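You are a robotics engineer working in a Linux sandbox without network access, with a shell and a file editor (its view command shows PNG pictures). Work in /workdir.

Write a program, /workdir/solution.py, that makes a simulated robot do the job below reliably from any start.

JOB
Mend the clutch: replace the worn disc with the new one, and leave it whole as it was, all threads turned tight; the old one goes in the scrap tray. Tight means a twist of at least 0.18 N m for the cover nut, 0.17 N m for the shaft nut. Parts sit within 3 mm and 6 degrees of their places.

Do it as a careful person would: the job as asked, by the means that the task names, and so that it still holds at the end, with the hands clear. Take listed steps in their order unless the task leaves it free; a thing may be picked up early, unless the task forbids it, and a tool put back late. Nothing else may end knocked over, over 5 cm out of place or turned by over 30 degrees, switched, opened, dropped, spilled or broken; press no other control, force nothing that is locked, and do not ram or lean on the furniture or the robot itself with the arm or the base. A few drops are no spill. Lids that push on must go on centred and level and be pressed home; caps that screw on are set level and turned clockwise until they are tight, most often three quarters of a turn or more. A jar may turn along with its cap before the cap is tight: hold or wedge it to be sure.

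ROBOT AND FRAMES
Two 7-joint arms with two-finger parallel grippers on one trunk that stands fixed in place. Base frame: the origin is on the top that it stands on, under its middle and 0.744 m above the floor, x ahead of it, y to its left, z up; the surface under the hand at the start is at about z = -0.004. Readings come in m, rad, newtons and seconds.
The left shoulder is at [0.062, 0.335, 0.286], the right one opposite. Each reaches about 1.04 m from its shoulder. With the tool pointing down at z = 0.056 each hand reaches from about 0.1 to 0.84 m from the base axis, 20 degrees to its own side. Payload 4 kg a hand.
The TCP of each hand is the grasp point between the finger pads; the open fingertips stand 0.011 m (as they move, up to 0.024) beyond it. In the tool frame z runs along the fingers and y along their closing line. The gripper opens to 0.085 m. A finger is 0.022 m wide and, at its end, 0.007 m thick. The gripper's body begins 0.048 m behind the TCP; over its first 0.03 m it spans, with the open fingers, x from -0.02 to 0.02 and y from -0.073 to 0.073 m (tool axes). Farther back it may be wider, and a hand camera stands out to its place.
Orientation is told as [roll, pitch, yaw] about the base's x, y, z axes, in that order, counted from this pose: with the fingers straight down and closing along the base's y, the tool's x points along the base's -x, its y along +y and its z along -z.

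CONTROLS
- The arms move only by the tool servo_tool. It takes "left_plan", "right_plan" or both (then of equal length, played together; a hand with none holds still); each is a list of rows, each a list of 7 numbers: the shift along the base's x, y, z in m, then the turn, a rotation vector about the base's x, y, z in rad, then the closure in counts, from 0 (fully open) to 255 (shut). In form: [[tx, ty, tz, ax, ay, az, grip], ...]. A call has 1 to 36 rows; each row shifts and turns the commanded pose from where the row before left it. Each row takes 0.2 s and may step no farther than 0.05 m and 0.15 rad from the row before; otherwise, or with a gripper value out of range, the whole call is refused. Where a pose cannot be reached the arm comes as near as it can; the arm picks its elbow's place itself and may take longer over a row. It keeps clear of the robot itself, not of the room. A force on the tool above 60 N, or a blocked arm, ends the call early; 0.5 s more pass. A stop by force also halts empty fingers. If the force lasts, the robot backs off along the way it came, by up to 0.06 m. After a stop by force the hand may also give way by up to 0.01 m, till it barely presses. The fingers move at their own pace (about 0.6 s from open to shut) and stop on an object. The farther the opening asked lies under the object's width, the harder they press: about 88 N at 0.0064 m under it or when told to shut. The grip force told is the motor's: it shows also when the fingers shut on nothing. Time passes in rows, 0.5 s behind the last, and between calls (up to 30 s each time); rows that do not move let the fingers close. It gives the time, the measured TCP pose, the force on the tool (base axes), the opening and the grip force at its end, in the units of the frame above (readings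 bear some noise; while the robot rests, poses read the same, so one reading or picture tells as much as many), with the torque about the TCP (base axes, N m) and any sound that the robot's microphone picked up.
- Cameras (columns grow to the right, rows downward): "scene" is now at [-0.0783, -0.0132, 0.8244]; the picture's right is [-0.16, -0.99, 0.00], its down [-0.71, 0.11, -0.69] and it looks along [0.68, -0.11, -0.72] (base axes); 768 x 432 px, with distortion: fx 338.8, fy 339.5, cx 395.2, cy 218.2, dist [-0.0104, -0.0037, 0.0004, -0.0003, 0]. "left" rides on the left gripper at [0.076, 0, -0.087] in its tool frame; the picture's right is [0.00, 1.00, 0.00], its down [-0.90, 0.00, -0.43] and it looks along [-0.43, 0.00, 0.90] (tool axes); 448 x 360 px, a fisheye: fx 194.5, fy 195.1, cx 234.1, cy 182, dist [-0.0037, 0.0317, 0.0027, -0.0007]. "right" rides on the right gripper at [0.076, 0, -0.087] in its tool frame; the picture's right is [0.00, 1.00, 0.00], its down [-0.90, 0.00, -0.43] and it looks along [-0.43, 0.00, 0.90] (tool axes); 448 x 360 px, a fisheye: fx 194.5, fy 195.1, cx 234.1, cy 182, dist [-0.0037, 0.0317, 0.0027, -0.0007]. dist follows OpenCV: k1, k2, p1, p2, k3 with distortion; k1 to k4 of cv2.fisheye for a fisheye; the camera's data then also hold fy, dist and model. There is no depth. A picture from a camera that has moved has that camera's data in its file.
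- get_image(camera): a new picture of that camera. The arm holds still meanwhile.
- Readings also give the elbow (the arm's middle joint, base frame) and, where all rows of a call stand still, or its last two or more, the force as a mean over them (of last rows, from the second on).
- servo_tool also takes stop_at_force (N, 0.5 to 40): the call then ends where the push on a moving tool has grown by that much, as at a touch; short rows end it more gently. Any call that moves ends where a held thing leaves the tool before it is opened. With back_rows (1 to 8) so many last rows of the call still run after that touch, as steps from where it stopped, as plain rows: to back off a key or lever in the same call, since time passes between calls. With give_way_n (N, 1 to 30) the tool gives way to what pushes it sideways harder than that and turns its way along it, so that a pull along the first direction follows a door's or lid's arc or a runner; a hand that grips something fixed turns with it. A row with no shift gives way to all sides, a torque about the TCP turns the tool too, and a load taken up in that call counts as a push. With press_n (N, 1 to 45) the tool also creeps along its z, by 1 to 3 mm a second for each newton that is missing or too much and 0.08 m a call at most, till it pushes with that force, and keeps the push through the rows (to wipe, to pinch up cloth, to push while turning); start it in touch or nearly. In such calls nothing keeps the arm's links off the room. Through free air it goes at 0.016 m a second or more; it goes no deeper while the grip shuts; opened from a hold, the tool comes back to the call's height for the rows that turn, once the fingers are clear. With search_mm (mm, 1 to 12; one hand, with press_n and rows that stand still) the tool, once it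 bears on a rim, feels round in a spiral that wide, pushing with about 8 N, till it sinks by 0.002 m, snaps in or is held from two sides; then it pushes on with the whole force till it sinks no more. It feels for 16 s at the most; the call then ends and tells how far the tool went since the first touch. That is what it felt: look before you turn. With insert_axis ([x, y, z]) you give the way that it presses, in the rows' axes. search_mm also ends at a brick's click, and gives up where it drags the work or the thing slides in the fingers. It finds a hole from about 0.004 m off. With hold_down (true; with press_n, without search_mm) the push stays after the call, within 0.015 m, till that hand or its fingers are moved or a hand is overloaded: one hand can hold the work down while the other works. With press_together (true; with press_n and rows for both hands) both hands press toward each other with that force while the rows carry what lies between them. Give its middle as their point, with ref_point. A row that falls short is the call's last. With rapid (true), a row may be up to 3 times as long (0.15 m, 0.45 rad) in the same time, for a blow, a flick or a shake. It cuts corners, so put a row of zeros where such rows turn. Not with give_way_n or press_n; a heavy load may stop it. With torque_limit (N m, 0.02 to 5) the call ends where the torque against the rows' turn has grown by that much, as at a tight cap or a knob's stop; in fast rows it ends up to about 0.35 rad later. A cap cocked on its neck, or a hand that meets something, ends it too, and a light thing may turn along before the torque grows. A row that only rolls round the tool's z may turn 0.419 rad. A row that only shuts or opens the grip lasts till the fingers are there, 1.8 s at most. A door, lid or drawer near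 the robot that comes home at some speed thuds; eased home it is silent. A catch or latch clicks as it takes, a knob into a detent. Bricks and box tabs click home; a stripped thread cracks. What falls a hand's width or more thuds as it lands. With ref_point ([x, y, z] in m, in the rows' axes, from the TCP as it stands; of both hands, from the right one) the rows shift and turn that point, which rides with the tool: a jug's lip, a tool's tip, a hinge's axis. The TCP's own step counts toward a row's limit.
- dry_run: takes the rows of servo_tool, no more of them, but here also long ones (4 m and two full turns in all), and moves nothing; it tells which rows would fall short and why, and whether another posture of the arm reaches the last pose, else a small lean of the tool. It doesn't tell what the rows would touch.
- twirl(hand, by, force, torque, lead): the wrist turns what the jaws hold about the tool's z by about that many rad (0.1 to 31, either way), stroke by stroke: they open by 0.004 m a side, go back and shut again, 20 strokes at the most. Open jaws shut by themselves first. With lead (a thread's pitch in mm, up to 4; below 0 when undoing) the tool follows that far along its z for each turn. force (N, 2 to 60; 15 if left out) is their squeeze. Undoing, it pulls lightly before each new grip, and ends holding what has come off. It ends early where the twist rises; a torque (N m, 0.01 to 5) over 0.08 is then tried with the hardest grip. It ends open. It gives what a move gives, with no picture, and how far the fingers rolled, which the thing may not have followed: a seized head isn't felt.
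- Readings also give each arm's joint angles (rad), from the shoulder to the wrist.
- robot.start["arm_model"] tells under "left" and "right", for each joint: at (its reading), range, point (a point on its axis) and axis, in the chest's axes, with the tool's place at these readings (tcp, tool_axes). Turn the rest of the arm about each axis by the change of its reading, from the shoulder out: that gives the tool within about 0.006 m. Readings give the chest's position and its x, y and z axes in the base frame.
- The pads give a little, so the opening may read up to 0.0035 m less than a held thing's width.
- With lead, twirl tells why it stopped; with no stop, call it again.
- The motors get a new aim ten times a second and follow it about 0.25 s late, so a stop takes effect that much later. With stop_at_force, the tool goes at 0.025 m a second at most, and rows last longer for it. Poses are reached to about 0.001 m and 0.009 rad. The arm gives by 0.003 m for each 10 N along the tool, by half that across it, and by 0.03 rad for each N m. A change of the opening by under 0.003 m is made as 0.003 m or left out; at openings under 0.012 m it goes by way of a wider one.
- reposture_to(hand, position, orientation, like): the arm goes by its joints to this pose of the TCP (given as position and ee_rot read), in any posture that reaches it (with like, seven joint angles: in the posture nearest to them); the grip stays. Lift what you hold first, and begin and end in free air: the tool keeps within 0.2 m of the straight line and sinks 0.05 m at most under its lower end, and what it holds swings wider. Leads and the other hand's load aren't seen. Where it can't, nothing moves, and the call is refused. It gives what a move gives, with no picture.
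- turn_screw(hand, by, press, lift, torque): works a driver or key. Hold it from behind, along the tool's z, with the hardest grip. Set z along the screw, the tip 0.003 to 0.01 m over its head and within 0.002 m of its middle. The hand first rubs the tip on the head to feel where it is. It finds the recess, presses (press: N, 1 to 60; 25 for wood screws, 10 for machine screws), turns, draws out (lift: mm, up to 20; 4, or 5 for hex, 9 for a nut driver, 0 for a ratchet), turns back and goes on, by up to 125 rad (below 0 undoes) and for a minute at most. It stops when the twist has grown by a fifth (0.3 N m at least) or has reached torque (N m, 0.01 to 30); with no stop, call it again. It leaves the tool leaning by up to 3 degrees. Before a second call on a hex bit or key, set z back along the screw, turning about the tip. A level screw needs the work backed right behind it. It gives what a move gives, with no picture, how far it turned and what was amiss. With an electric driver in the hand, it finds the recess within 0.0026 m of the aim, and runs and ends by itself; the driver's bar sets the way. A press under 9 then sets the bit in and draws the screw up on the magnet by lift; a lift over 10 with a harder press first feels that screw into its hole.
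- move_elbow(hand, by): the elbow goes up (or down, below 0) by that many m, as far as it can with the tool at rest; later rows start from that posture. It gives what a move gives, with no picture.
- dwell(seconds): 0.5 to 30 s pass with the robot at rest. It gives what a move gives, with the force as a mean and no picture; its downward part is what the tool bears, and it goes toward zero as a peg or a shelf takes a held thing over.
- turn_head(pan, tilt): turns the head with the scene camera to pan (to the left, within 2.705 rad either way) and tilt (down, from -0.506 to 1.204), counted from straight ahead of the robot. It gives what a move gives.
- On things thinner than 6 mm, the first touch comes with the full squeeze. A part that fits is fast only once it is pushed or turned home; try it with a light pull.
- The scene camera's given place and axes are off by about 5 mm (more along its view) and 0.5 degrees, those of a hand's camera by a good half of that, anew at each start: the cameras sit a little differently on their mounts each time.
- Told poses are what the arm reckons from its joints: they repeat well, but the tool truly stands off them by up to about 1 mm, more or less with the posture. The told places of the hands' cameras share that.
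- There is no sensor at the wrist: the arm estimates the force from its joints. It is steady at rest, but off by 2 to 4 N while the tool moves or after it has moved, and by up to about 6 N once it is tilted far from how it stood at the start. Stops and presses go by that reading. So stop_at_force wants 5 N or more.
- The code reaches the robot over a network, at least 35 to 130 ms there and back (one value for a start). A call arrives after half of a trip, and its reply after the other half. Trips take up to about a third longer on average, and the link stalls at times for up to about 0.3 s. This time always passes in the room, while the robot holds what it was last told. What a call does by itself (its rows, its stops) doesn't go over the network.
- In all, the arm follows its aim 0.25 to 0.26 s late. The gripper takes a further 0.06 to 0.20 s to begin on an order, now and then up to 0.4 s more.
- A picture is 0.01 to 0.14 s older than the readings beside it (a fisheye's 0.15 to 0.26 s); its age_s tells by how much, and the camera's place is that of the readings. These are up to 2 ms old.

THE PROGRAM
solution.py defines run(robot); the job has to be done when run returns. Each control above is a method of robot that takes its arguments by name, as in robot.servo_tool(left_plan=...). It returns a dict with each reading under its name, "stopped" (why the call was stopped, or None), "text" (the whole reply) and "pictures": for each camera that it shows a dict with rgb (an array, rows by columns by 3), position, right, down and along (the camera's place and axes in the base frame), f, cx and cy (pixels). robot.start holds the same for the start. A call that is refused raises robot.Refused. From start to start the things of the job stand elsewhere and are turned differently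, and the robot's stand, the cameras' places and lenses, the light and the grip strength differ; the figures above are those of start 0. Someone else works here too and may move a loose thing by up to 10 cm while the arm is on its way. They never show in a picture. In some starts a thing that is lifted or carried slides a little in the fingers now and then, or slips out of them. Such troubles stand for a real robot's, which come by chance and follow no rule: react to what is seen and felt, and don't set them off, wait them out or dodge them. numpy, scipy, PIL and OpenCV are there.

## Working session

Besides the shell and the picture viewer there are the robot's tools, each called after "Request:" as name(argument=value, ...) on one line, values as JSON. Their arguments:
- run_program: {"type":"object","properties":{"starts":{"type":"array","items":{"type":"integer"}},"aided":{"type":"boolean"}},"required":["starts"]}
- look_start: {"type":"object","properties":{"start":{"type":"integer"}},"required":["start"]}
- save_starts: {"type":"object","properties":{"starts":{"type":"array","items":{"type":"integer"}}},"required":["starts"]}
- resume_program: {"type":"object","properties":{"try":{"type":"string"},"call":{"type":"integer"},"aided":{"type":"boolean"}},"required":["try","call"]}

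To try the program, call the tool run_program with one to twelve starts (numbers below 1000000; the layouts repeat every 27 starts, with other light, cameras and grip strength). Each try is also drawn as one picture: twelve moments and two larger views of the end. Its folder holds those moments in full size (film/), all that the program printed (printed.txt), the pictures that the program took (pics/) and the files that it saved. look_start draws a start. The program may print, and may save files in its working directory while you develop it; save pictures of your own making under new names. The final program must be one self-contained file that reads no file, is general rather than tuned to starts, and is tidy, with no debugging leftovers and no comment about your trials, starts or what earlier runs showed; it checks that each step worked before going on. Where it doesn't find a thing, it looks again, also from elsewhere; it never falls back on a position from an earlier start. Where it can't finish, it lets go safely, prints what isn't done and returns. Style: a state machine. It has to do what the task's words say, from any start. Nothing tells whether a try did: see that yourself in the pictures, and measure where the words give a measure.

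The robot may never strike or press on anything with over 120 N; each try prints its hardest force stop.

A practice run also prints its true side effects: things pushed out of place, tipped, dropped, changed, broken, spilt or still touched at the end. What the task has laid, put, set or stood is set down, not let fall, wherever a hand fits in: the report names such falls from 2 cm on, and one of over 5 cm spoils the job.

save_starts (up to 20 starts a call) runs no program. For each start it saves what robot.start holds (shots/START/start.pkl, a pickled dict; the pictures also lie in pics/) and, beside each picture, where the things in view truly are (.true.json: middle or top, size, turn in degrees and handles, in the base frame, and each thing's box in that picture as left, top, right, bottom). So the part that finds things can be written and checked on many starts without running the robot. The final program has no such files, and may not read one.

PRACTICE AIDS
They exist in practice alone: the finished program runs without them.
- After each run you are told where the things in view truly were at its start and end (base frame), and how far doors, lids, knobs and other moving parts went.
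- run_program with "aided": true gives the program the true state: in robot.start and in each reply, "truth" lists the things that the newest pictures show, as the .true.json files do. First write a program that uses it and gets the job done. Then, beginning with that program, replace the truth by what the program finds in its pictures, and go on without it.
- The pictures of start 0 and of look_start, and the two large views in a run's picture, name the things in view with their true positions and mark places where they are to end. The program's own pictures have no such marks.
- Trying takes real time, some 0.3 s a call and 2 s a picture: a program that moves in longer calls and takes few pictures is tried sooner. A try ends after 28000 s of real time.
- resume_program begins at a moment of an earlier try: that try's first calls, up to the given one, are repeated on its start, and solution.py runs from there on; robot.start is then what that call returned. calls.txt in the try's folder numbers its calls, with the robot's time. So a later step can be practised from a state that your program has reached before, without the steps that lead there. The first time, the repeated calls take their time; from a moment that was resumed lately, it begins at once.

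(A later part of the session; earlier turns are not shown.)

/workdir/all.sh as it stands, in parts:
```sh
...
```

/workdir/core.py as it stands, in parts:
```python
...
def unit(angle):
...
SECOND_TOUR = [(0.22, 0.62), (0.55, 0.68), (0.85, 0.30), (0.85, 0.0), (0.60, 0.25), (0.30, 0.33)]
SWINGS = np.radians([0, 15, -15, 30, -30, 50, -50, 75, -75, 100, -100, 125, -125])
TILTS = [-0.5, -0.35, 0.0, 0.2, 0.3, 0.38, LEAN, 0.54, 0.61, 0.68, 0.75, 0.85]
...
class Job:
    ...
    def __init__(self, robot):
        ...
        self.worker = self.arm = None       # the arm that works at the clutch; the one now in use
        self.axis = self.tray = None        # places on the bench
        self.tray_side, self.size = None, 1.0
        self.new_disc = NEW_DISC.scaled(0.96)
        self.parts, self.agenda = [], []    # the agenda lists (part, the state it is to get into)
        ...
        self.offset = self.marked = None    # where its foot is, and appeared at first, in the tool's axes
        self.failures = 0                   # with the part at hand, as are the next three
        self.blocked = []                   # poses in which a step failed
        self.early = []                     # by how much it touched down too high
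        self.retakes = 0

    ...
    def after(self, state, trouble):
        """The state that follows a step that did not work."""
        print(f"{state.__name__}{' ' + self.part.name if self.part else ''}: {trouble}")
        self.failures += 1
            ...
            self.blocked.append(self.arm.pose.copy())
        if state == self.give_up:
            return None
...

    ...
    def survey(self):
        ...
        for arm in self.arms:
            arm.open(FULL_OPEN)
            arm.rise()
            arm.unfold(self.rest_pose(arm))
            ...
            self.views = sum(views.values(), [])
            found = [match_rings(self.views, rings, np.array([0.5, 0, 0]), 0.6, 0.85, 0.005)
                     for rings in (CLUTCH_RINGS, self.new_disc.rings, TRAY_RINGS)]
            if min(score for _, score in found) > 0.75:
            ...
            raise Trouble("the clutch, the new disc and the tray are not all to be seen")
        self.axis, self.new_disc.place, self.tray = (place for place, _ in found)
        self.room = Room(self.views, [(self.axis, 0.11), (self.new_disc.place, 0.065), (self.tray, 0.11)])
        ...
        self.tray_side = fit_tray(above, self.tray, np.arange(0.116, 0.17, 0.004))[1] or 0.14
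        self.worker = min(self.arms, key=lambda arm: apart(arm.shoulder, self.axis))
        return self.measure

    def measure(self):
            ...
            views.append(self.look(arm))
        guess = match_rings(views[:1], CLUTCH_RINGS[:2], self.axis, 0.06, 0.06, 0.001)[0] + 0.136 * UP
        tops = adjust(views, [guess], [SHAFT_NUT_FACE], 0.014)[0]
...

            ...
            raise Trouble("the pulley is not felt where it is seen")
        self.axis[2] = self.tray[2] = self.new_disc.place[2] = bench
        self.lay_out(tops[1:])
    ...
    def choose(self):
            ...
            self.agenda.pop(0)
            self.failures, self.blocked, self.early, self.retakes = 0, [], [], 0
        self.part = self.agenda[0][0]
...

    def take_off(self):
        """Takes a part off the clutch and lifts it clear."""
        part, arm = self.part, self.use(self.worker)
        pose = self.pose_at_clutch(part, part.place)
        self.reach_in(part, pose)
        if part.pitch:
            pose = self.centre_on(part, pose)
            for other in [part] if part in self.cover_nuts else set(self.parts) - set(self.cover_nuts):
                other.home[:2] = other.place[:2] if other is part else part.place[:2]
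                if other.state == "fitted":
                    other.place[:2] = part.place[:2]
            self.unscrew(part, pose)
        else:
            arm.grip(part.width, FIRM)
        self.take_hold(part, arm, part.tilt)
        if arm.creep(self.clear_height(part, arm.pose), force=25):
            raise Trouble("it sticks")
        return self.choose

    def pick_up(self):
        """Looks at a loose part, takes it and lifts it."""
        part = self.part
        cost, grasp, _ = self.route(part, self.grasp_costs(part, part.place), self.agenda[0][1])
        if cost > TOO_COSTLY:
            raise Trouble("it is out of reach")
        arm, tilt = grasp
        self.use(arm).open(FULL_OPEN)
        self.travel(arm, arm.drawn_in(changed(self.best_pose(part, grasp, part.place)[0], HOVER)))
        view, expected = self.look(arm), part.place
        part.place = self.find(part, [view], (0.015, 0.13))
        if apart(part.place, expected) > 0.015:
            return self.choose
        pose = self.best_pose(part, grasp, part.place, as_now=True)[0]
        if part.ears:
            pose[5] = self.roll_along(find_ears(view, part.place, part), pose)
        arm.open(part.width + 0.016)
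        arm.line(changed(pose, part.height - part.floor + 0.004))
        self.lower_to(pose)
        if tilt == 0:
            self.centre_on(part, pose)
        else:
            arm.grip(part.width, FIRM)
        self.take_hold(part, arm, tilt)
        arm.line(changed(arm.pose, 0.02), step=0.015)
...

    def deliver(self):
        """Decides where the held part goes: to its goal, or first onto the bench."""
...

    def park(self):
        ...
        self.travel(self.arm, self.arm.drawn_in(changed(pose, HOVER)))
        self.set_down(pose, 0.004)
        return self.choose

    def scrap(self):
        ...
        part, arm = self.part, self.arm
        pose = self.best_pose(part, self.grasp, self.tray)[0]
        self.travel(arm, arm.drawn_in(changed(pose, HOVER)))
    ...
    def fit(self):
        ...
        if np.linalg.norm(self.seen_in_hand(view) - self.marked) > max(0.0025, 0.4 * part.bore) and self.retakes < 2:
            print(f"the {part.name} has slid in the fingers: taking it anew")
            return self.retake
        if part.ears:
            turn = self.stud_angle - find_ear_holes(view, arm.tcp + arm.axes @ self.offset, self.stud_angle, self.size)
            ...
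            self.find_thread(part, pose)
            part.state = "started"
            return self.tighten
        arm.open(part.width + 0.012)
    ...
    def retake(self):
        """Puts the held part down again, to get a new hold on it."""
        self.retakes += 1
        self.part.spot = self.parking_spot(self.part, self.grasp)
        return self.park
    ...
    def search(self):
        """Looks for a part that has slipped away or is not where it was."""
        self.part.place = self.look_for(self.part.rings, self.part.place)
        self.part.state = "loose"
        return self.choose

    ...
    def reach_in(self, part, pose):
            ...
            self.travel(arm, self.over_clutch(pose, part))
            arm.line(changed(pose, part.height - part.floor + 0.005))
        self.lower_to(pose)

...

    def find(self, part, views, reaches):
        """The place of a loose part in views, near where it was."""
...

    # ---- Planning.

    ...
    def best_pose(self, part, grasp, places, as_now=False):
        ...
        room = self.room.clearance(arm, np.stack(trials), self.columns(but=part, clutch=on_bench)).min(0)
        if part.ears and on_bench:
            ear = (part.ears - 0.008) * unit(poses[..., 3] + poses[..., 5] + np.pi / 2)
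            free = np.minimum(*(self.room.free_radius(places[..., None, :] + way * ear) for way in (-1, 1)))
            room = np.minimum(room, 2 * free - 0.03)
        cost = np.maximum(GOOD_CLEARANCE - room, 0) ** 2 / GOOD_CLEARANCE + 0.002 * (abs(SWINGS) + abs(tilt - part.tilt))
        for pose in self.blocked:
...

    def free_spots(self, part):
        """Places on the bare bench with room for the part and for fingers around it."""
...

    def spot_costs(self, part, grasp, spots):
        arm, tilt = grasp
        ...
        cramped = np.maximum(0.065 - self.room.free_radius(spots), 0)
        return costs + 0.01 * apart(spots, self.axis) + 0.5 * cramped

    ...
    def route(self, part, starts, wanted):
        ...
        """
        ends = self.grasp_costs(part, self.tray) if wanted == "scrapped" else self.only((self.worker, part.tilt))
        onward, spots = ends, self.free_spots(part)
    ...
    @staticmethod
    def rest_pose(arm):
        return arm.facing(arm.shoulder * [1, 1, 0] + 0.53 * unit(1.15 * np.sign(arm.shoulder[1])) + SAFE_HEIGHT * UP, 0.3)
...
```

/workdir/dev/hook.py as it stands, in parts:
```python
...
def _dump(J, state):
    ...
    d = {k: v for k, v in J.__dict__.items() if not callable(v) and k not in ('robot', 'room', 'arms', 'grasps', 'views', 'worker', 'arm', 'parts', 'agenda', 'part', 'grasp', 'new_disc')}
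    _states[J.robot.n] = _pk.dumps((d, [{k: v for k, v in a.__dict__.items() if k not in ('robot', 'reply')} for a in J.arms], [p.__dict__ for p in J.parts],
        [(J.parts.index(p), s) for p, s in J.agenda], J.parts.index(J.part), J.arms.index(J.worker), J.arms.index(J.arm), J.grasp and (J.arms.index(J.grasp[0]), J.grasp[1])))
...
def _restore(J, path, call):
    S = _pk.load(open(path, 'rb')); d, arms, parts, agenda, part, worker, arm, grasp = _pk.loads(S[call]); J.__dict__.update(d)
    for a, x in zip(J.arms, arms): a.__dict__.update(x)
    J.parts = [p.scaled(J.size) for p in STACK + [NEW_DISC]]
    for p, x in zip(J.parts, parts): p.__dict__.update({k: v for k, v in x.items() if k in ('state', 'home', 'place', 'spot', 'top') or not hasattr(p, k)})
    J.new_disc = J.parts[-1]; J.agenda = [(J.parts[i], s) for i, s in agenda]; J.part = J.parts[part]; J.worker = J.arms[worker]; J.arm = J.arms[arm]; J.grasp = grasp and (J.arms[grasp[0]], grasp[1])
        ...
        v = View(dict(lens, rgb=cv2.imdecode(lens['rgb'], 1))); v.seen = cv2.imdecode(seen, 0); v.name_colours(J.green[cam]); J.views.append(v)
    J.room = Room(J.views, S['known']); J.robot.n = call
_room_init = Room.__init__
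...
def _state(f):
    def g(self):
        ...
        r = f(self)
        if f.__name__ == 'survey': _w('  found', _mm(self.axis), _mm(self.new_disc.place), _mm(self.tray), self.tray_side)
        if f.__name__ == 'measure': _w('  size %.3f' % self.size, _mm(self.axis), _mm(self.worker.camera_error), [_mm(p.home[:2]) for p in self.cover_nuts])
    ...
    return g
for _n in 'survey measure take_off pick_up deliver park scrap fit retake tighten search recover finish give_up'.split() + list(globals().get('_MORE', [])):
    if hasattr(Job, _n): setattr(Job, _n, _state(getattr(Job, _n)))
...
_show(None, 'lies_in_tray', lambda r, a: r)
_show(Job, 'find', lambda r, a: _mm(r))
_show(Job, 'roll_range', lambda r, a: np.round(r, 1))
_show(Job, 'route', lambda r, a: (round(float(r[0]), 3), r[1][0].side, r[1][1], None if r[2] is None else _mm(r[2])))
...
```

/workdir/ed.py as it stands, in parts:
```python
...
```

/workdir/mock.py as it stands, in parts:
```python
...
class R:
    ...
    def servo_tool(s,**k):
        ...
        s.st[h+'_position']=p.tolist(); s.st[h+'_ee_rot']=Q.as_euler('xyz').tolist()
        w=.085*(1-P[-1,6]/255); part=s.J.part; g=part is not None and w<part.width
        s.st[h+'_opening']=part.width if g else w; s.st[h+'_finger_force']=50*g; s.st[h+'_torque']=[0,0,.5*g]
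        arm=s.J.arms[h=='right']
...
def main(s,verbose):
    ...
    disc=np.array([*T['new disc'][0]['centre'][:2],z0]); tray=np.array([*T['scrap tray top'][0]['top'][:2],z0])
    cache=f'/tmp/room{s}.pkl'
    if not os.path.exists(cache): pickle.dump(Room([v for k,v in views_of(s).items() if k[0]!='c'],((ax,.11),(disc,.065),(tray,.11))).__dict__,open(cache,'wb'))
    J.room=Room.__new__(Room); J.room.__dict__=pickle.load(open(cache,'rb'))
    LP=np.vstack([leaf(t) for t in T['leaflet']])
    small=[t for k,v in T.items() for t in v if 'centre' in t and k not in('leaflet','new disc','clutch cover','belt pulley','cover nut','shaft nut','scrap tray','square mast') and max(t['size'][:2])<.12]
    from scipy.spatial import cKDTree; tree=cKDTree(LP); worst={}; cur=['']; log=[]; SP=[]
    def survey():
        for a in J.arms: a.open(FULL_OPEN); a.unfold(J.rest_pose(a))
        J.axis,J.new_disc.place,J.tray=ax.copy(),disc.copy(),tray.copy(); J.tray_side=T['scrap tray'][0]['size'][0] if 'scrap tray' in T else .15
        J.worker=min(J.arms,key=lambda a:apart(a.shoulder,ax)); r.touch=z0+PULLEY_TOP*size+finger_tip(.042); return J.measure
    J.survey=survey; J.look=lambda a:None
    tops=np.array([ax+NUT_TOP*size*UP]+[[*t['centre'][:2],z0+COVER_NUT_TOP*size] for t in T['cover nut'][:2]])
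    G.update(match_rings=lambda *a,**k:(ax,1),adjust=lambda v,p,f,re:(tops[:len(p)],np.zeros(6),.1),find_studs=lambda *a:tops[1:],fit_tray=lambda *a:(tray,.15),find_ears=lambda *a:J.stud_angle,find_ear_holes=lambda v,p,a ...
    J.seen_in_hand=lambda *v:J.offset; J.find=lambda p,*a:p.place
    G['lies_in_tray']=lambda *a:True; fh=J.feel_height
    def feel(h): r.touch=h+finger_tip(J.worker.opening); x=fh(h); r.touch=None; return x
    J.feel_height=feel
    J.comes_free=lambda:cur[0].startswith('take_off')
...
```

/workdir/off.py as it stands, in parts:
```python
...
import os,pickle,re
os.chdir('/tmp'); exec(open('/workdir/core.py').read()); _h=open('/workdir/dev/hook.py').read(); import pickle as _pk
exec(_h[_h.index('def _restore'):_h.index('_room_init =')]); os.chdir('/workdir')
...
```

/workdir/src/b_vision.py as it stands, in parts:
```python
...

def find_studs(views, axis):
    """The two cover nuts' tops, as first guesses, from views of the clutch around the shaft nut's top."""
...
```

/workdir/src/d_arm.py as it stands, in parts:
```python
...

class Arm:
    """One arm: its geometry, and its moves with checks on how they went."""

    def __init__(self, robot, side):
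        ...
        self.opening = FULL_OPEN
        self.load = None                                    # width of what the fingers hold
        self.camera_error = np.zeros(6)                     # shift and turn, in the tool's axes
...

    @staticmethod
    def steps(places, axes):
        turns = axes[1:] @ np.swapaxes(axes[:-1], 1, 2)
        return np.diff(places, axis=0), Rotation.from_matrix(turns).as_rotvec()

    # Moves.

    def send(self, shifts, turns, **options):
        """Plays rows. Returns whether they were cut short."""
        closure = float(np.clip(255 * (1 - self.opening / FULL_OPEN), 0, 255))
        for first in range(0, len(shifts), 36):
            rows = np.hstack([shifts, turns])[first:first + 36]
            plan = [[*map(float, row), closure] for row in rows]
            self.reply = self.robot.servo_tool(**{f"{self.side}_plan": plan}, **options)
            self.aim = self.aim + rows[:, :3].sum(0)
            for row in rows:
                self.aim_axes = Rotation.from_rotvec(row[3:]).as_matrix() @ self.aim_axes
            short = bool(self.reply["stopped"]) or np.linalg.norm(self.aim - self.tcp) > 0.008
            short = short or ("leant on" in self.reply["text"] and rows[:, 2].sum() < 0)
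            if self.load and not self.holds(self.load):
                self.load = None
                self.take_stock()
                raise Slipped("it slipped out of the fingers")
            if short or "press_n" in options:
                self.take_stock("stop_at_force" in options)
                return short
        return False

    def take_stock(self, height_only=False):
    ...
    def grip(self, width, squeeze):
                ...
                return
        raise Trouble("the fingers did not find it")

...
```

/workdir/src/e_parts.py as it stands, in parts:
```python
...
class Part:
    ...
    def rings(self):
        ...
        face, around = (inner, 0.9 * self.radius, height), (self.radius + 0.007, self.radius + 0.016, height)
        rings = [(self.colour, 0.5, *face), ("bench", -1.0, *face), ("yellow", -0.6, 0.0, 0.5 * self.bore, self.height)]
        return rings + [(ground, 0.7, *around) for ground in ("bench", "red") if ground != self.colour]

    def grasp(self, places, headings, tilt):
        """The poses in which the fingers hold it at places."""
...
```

```bash
cd /workdir && grep -c reposture runs/020*/log.txt | tr '\n' ' '; grep -c move_elbow runs/020*/log.txt | cut -d: -f2| tr '\n' ' '; python3 - <<'E'
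exec(open('ed.py').read())
between('e','        rings = [(self.colour, 0.5','    def grasp(','''        rings = [(self.colour, 0.5, *face)]
        for ground in {"bench", "red"} - {self.colour}:
            rings += [(ground, -1.0, *face), (ground, 0.7, *around)]
        return rings + [("yellow", -0.6, 0.0, 0.5 * self.bore, self.height)] * (self.colour == "amber")

''')
sub('d','''class Arm:
''','''class Missing(Trouble):
    """A part is not where it was thought to be."""


class Arm:
''')
sub('d','raise Trouble("the fingers did not find it")','raise Missing("the fingers did not find it")')
sub('f','''        self.axis = self.tray = None        # places on the bench
        self.tray_side, self.size = None, 1.0
''','''        self.axis, self.size = None, 1.0    # the clutch's place on the bench, and its size
        self.tray = None
''')
sub('f','''        self.failures = 0                   # with the part at hand, as are the next three
        self.blocked = []                   # poses in which a step failed
''','''        self.forget_failures()

    def forget_failures(self):
        self.failures = 0                   # with the part at hand, as are the following
        self.blocked = []                   # poses in which a step failed
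        self.mistaken = []                  # places where it turned out not to be
''')
sub('f','self.failures, self.blocked, self.early, self.retakes = 0, [], [], 0','self.forget_failures()')
between('f','        print(f"{state.__name__}','        if state == self.give_up','''        part = self.part
        print(f"{state.__name__}{' ' + part.name if part else ''}: {trouble}")
        self.failures += 1
        if isinstance(trouble, Slipped) and apart(self.arm.tcp, part.home) < 0.025:
            part.state, part.place = "askew", part.home + 5 * part.pitch * UP
        elif isinstance(trouble, Slipped):
            part.state, part.place = "lost", self.on_bench(self.arm.tcp)
        elif isinstance(trouble, Missing) and part.state not in ("fitted", "held"):
            part.state, part.place = "lost", self.on_bench(part.place)
            self.mistaken.append(part.place)
        elif part:
            self.blocked.append(self.arm.pose.copy())
''')
sub('f','''            found = [match_rings(self.views, rings, np.array([0.5, 0, 0]), 0.6, 0.85, 0.005)
''','''            found = [match_rings(self.views, rings, level_grid([0.5, 0, 0], 0.6, 0.85, 0.005))
''')
between('f','        self.axis, self.new_disc.place, self.tray = (','        self.worker = min(','''        self.axis, self.new_disc.place, tray = (place for place, _ in found)
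        self.room = Room(self.views, [(self.axis, 0.11), (self.new_disc.place, 0.065), (tray, 0.11)])
        above = min(self.views, key=lambda view: apart(view.origin, tray) + (view.lens["model"] != "fisheye"))
        self.tray = fit_tray(above, tray, np.arange(0.116, 0.17, 0.004)) or Tray(tray)
''')
sub('f','CLUTCH_RINGS[:2], self.axis, 0.06, 0.06, 0.001)','CLUTCH_RINGS[:2], level_grid(self.axis, 0.06, 0.06, 0.001))')
sub('f','self.tray[2] =','self.tray.middle[2] =')
between('f','    def take_off(self):','    def deliver(self):','''    def take_off(self):
        """Takes a part off the clutch and lifts it clear."""
        part, arm = self.part, self.use(self.worker)
        was_askew = part.state == "askew"
        pose = self.reach_in(part, self.pose_at_clutch(part, part.place))
        if part.pitch:
            pose = self.centre_on(part, pose)
            if not was_askew:
                self.note_axis(part)
            self.unscrew(part, pose)
        else:
            arm.grip(part.width, FIRM)
        self.take_hold(part, arm, part.tilt)
        if arm.creep(self.clear_height(part, arm.pose), force=25):
            raise Trouble("it sticks")
        return self.retake if was_askew and self.agenda[0][1] == "fitted" else self.choose

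    def pick_up(self):
        """Looks at a loose part, takes it and lifts it."""
        part = self.part
        cost, grasp, _ = self.route(part, self.grasp_costs(part, part.place), self.agenda[0][1])
        if cost > TOO_COSTLY:
            raise Trouble("it is out of reach")
        arm, tilt = grasp
        self.use(arm).open(FULL_OPEN)
        self.travel(arm, arm.drawn_in(changed(self.best_pose(part, grasp, part.place)[0], HOVER)))
        view = self.look(arm)
        part.place = self.find(part, view)
        if part in self.cover_nuts and shows_sleeve(view, part) != part.on_its_head:
            part.note_turned_over()
            part.place = self.find(part, view)
        pose = self.best_pose(part, grasp, part.place, as_now=True)[0]
        if part.ears:
            pose[5] = self.roll_along(find_ears(view, part.place, part), pose)
        arm.open(part.width + (0.009 if self.blocked else 0.016))
        arm.line(changed(pose, part.height - part.floor + 0.012))
        pose = self.lower_to(pose)
        if tilt == 0 and self.room_around(part, part.place) > part.radius + 0.022:
            self.centre_on(part, pose)
        else:
            arm.grip(part.width, FIRM)
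        self.take_hold(part, arm, tilt)
        arm.line(changed(arm.pose, 0.02), step=0.015)
        return self.turn_over if part.on_its_head else self.deliver

    def turn_over(self):
        """Hands a nut that is held by its sleeve to the other arm, which takes its head and stands it up."""
        nut, (giver, tilt) = self.part, self.grasp
        taker, way = self.other(giver), -np.sign(giver.shoulder[1]) * np.pi / 2
        across = np.append(unit(way), np.zeros(3))
        self.travel(giver, giver.facing(MEETING - 0.2 * across[:3], tilt))
        self.fly(giver, np.array([*MEETING, way - np.sign(way) * tilt, np.pi / 2, -way]))
        depth = nut.height - nut.floor - 0.001 - finger_tip(2 * nut.skirt)
        pose = np.array([*(giver.tcp + giver.axes @ self.offset), -way, np.pi / 2, 0.0]) - depth * across
        taker.open(2 * nut.skirt + 0.016)
        self.fly(taker, pose + 0.12 * across)
        taker.line(pose, step=0.01)
        try:
            taker.grip(2 * nut.skirt, FIRM)
            giver.open(nut.width + 0.014)
            nut.note_turned_over()
            self.grasp, self.offset, taker.load = (taker, 0.0), nut.grasp(np.zeros(3), 0.0, 0.0)[:3], nut.width
        finally:
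            self.arm = self.grasp[0]
            idle = self.other(self.arm)
            idle.open(0.045)
            idle.line(idle.pose + (0.12 if idle is taker else -0.12) * across, step=0.02)
            self.rest(idle)
        return self.retake

''')
between('f','        pose = self.best_pose(part, self.grasp, self.tray)[0]','        arm.open(FULL_OPEN)\n        arm.line(arm.drawn_in(changed(arm.pose, 0.05)))','''        expected = self.tray
        self.travel(arm, arm.drawn_in(changed(self.best_pose(part, self.grasp, expected.middle)[0], HOVER)))
        self.tray = (fit_tray(self.look(arm), expected.middle, [expected.side])
                     or replace(expected, middle=self.look_for(TRAY_RINGS, expected.middle)))
        if apart(self.tray.middle, expected.middle) > 0.015:
            return self.deliver
        self.set_down(self.best_pose(part, self.grasp, self.tray.middle, as_now=True)[0], 0.012)
''')
sub('f','self.set_down(pose, 0.004)','self.set_down(pose, 0.006)')
sub('f','''taking it anew")
''','''taking it anew")
            self.retakes += 1
''')
sub('f','''        self.retakes += 1
        self.part.spot = self.parking_spot''','''        self.part.spot = self.parking_spot''')
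sub('f','''            part.state = "started"
''','''            part.state, part.place = "started", part.home.copy()
''')
sub('f','''        self.part.place = self.look_for(self.part.rings, self.part.place)
        self.part.state = "loose"
''','''        part = self.part

        def handicap(places):
            doubt = sum(0.15 * (apart(places, place) < 0.015) for place in self.mistaken)
            return doubt + 2.0 * (self.room_around(part, places) <= 0)

        part.state, part.place = "loose", self.look_for(part.rings, part.place, handicap)
''')
sub('f','''        self.lower_to(pose)

    def lower_to(self, pose):
        if self.arm.creep(pose[2]) and self.arm.pose[2] > pose[2] + 0.002:
            raise Trouble("the hand met something on the way down")
''','''        return self.lower_to(pose)

    def lower_to(self, pose):
        """Lowers the open fingers to pose, or to just above what they meet. Returns the pose they get to."""
        arm = self.arm
        if arm.creep(pose[2]) and arm.pose[2] > pose[2] + 0.001:
            pose = changed(pose, arm.pose[2] + 0.0015 - pose[2])
            self.blocked.append(pose)
            arm.line(pose)
        return pose
''')
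sub('f','''            arm.line(changed(pose, part.height - part.floor + 0.005))
''','''            if part.state != "askew":
                arm.line(changed(pose, part.height - part.floor + 0.005))
''')
between('f','    def find(self, part, views, reaches):','    # ---- Planning.','''    @staticmethod
    def find(part, view):
        """The exact place of a loose part, from close by."""
        grid = level_grid(part.place, part.radius + 0.04, part.radius + 0.04, 0.002)
        place, score = match_rings([view], part.rings, grid, 2.0 * (apart(grid, part.place) > 0.018))
        if score < 0.62:
            raise Missing("it is not where it was")
        return view.fit_circles(place, part.circles, 0.005)

    def look_for(self, rings, around, handicap=lambda places: 0.0):
        """The place of a pattern near around, looked for from ever more sides."""
        views, grid = [], level_grid(around, 0.6, 0.6, 0.003)
        handicaps = handicap(grid)
        for x, y in SEARCH:
            point = np.clip(around + (x, y, 0), [0.25, -0.8, -1], [0.9, 0.8, 1])
            arm = self.arm
            if not arm.load:
                if apart(point, arm.shoulder) > apart(point, self.other(arm).shoulder) + 0.15:
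                    arm = self.use(self.other(arm))
                arm.open(FULL_OPEN)
            self.travel(arm, arm.viewpoint(point))
            views.append(self.look(arm))
            place, score = match_rings(views, rings, grid, handicaps)
            if len(views) > 1 and score > max(1.02 - 0.06 * len(views), 0.6):
                return place
        raise Trouble("it is nowhere to be seen")

''')
sub('f','''SWINGS = ''','''SEARCH = [(0, -0.07), (0, 0.07), (-0.12, 0), (0.12, 0), (0, -0.25), (0, 0.25), (-0.3, 0.15), (-0.3, -0.15)]
MEETING = np.array([0.45, 0.0, 0.46])           # where one hand gives a part to the other
SWINGS = ''')
sub('f','''        if part.ears and on_bench:
            ear = (part.ears - 0.008) * unit(poses[..., 3] + poses[..., 5] + np.pi / 2)
            free = np.minimum(*(self.room.free_radius(places[..., None, :] + way * ear) for way in (-1, 1)))
            room = np.minimum(room, 2 * free - 0.03)
''','''        if on_bench and (part.ears or not part.flared):
            outermost = max(part.ears - 0.008, part.radius + 0.011) * unit(poses[..., 3] + poses[..., 5] + np.pi / 2)
            free = np.minimum(*(self.room_around(part, places[..., None, :] + way * outermost) for way in (-1, 1)))
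            room = np.minimum(room, 2 * free - 0.03 if part.ears else free + 0.008)
''')
between('f','    def free_spots(self, part):','    def spot_costs(','''    def room_around(self, part, points):
        """How far it is from points on the bench, or in the tray, to anything but the part."""
        gaps = [self.room.free_radius(points), abs(self.tray.gap(points)), apart(points, self.axis) - 0.08 * self.size]
        gaps += [apart(points, other.place) - other.radius
                 for other in self.parts if other is not part and other.state == "loose"]
        return np.min(gaps, axis=0)

    def gap_to_parts(self, part, spots):
        """The gap between the part at spots and the other parts, or the room that is kept for them."""
        gaps = [apart(spots, self.axis) - 0.1 * self.size]
        for other in self.parts:
            place = other.place if other.state == "loose" else other.spot
            if other is not part and place is not None:
                gaps.append(apart(spots, place) - other.extent)
        return np.min(gaps, axis=0) - part.extent

    def free_spots(self, part):
        """Places on the bare bench with room for the part and for fingers around it."""
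        spots = level_grid([0.56, 0.0, self.axis[2]], 0.44, 0.8, 0.02).reshape(-1, 3)
        margin = 0.012 if part.flared else 0.026
        return spots[(self.room.free_radius(spots) > max(part.radius + 0.012, 0.045))
                     & (self.tray.gap(spots) > part.extent + margin) & (self.gap_to_parts(part, spots) > margin)]

''')
sub('f','''        return costs + 0.01 * apart(spots, self.axis) + 0.5 * cramped''','''        crowded = np.maximum(0.06 - self.gap_to_parts(part, spots), 0) * (not part.flared)
        return costs + 0.01 * apart(spots, self.axis) + 0.5 * cramped + 0.03 * crowded''')
sub('f','self.grasp_costs(part, self.tray) if','self.grasp_costs(part, self.tray.middle) if')
between('f','    @staticmethod\n    def rest_pose','        load = None','''    @staticmethod
    def rest_pose(arm, tilt=0.3):
        aside = 0.53 * unit(1.15 * np.sign(arm.shoulder[1]))
        return arm.facing(arm.shoulder * [1, 1, 0] + aside + SAFE_HEIGHT * UP, tilt)

    def rest(self, arm):
        if apart(arm.pose, self.rest_pose(arm)) > 0.02:
            self.travel(arm, self.rest_pose(arm))

    @staticmethod
    def fly(arm, goal):
        """Moves above all clutter."""
        for leg in arm.legs(goal, max(arm.pose[2], goal[2])):
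            arm.follow(leg)
        arm.raise_elbow()

    def travel(self, arm, goal):
        """Goes to a pose by the lowest way that keeps clear of things."""
        arm.raise_elbow()
        if arm.twisted:
            self.fly(arm, arm.drawn_in(changed(arm.pose, SAFE_HEIGHT - arm.pose[2])))
            arm.unfold(self.rest_pose(arm))
''')
sub('f','def rest_pose(arm, tilt=0.3):','def rest_pose(arm):'); sub('f','aside + SAFE_HEIGHT * UP, tilt)','aside + SAFE_HEIGHT * UP, 0.3)')
# dev
sub('dev/hook.py',"_mm(self.tray), self.tray_side)","self.tray)")
sub('dev/hook.py',"    _states[J.robot.n] =","    d['tray'] = J.tray.__dict__\n    _states[J.robot.n] =")
sub('dev/hook.py',"J.__dict__.update(d)\n","J.__dict__.update(d)\n    J.tray = Tray(**J.tray) if isinstance(J.tray, dict) else Tray(J.tray, J.tray_side)\n")
sub('dev/hook.py',"('state', 'home', 'place', 'spot', 'top') or","('state', 'home', 'place', 'spot') or k in ('width', 'skirt') and x['skirt'] or")
sub('dev/hook.py',"J.room = Room(J.views, S['known']);","J.tray.yaw = fit_tray(min(J.views[2:], key=lambda v: apart(v.origin, J.tray.middle)), J.tray.middle, [J.tray.side]).yaw; J.room = Room(J.views, S['known']);")
sub('dev/hook.py',"pick_up deliver","pick_up turn_over deliver")
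sub('dev/hook.py',"_show(Job, 'find', lambda r, a: _mm(r))\n","_show(Job, 'find', lambda r, a: _mm(r) + ' edge %.2f' % a[1].edge_strength(r[None], a[0].circles)[0]); Job.find = staticmethod(Job.find)\n")
sub('b','def find_studs(','''def shows_sleeve(view, nut):
    """Whether a cover nut's brass sleeve points up."""
    ring = nut.place + 0.8 * nut.height * UP + np.outer([0.003, 0.006], np.ones(24))[..., None] * unit(np.arange(24) / 3.82)
    return view.sample(view.masks["amber"], ring).mean() > 0.25


def find_studs(''')
sub('b','''    ring = nut.place + 0.8 * nut.height * UP + np.outer([0.003, 0.006], np.ones(24))[..., None] * unit(np.arange(24) / 3.82)
    return view.sample(view.masks["amber"], ring).mean() > 0.25''','''    middle = level_grid(nut.place + 0.8 * nut.height * UP, 0.006, 0.006, 0.001)
    return view.sample(view.masks["amber"], middle).mean() > 0.25''')
# mock on the real runs' survey views
between('mock.py',"    cache=f'/tmp/room{s}.pkl'","    J.room=Room.__new__",'''    cache=f'/tmp/room{s}.pkl'
    if not os.path.exists(cache):
        import glob; D={}; exec(open('ds.py').read(),D)
        run=[f[5:] for f in sorted(glob.glob('runs/01[567]_*')+glob.glob('runs/020_*')) if int(f.split('start')[1])%27==s][-1]
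        pickle.dump(Room(list(D['shots'](run,want=lambda st,n:st in('survey','take_off')))[:12],((ax,.11),(disc,.065),(tray,.11))).__dict__,open(cache,'wb'))
    TR=Tray(tray,T['scrap tray'][0]['size'][0] if 'scrap tray' in T else .15,np.radians(T['scrap tray top'][0]['yaw']))
''')
sub('mock.py',"tray.copy(); J.tray_side=T['scrap tray'][0]['size'][0] if 'scrap tray' in T else .15","TR")
sub('mock.py',"fit_tray=lambda *a:(tray,.15)","fit_tray=lambda *a:TR,shows_sleeve=lambda *a:bool(flips and flips.pop())")
sub('mock.py',"    J.survey=survey;","    flips=[1]*('F' in os.environ)\n    J.survey=survey;")
sub('mock.py',"g=part is not None and w<part.width\n        s.st[h+'_opening']=part.width if g else w;","pw=part and (2*part.skirt if part.on_its_head and h!=s.J.arm.side else part.width); g=part is not None and w<pw\n        s.st[h+'_opening']=pw if g else w;")
sub('mock.py',"r.touch=None\n            if verbose","r.touch=None\n            if verbose")
E
tail -12 mock.py; rm /tmp/room*.pkl; time F=1 bash all.sh 2>&1 | cut -c1-220 | tail -40
```

```text
runs/020_start31/log.txt:2 runs/020_start33/log.txt:2 runs/020_start35/log.txt:2 runs/020_start38/log.txt:2 runs/020_start41/log.txt:2 runs/020_start44/log.txt:2 runs/020_start46/log.txt:2 runs/020_start47/log.txt:2 runs/020_start49/log.txt:2 runs/020_start50/log.txt:11 runs/020_start51/log.txt:2 runs/020_start53/log.txt:2 16 25 30 21 17 25 13 14 27 21 14 16             if x<.2: cv2.circle(im,px(p),1,(0,255,0) if x<.005 else (0,255,255) if x<.02 else (0,0,255),-1)
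        for p in LP[LP[:,2]>LP[:,2].max()-.005]: cv2.circle(im,px(p),1,(255,255,255))
        for t in small: cv2.circle(im,px(t['centre']),int(max(t['size'][:2])*50*K),(200,200,100))
        for p,rad in [(ax,.09),(disc,.045),(tray,.075)]: cv2.circle(im,px(p),int(rad*100*K),(255,255,255))
        for p,rad in SP: cv2.circle(im,px(p),int(rad*100*K),(255,100,255),2)
        cv2.imwrite(f'v/m{s}.png',im[::-1,::-1][20:-50])
    bad={k:int(1000*v) for k,v in worst.items() if v<.015}
    print(s,J.worker.side,'cpu %.0f'%(time.process_time()-t0),'min %.0f'%(1000*min(worst.values())),bad,' '.join(log) if verbose or 'L' in os.environ else [l for l in log if '!' in l]+log[7:])
import builtins
def print(*a):
    if not a[0].__class__==str or not a[0].startswith('The new'): builtins.print(*a)
for s in (map(int,sys.argv[1:]) if len(sys.argv)>1 else range(27)): main(s,'V' in os.environ)
 1 Traceback (most recent call last):
 1   File "/workdir/mock.py", line 106, in <module>
 1     for s in (map(int,sys.argv[1:]) if len(sys.argv)>1 else range(27)): main(s,'V' in os.environ)
 1                                                                         ~~~~^^^^^^^^^^^^^^^^^^^^^
 1   File "/workdir/mock.py", line 80, in main
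 1     try: st=st()
 1             ~~^^
 1   File "<string>", line 874, in take_off
 1 AttributeError: 'Job' object has no attribute 'note_axis'
 1 Traceback (most recent call last):
 1   File "/workdir/mock.py", line 106, in <module>
 1     for s in (map(int,sys.argv[1:]) if len(sys.argv)>1 else range(27)): main(s,'V' in os.environ)
 1                                                                         ~~~~^^^^^^^^^^^^^^^^^^^^^
 1   File "/workdir/mock.py", line 80, in main
 1     try: st=st()
 1             ~~^^
 1   File "<string>", line 874, in take_off
 1 AttributeError: 'Job' object has no attribute 'note_axis'
real	0m4.551s
user	0m7.759s
sys	0m0.325s
```

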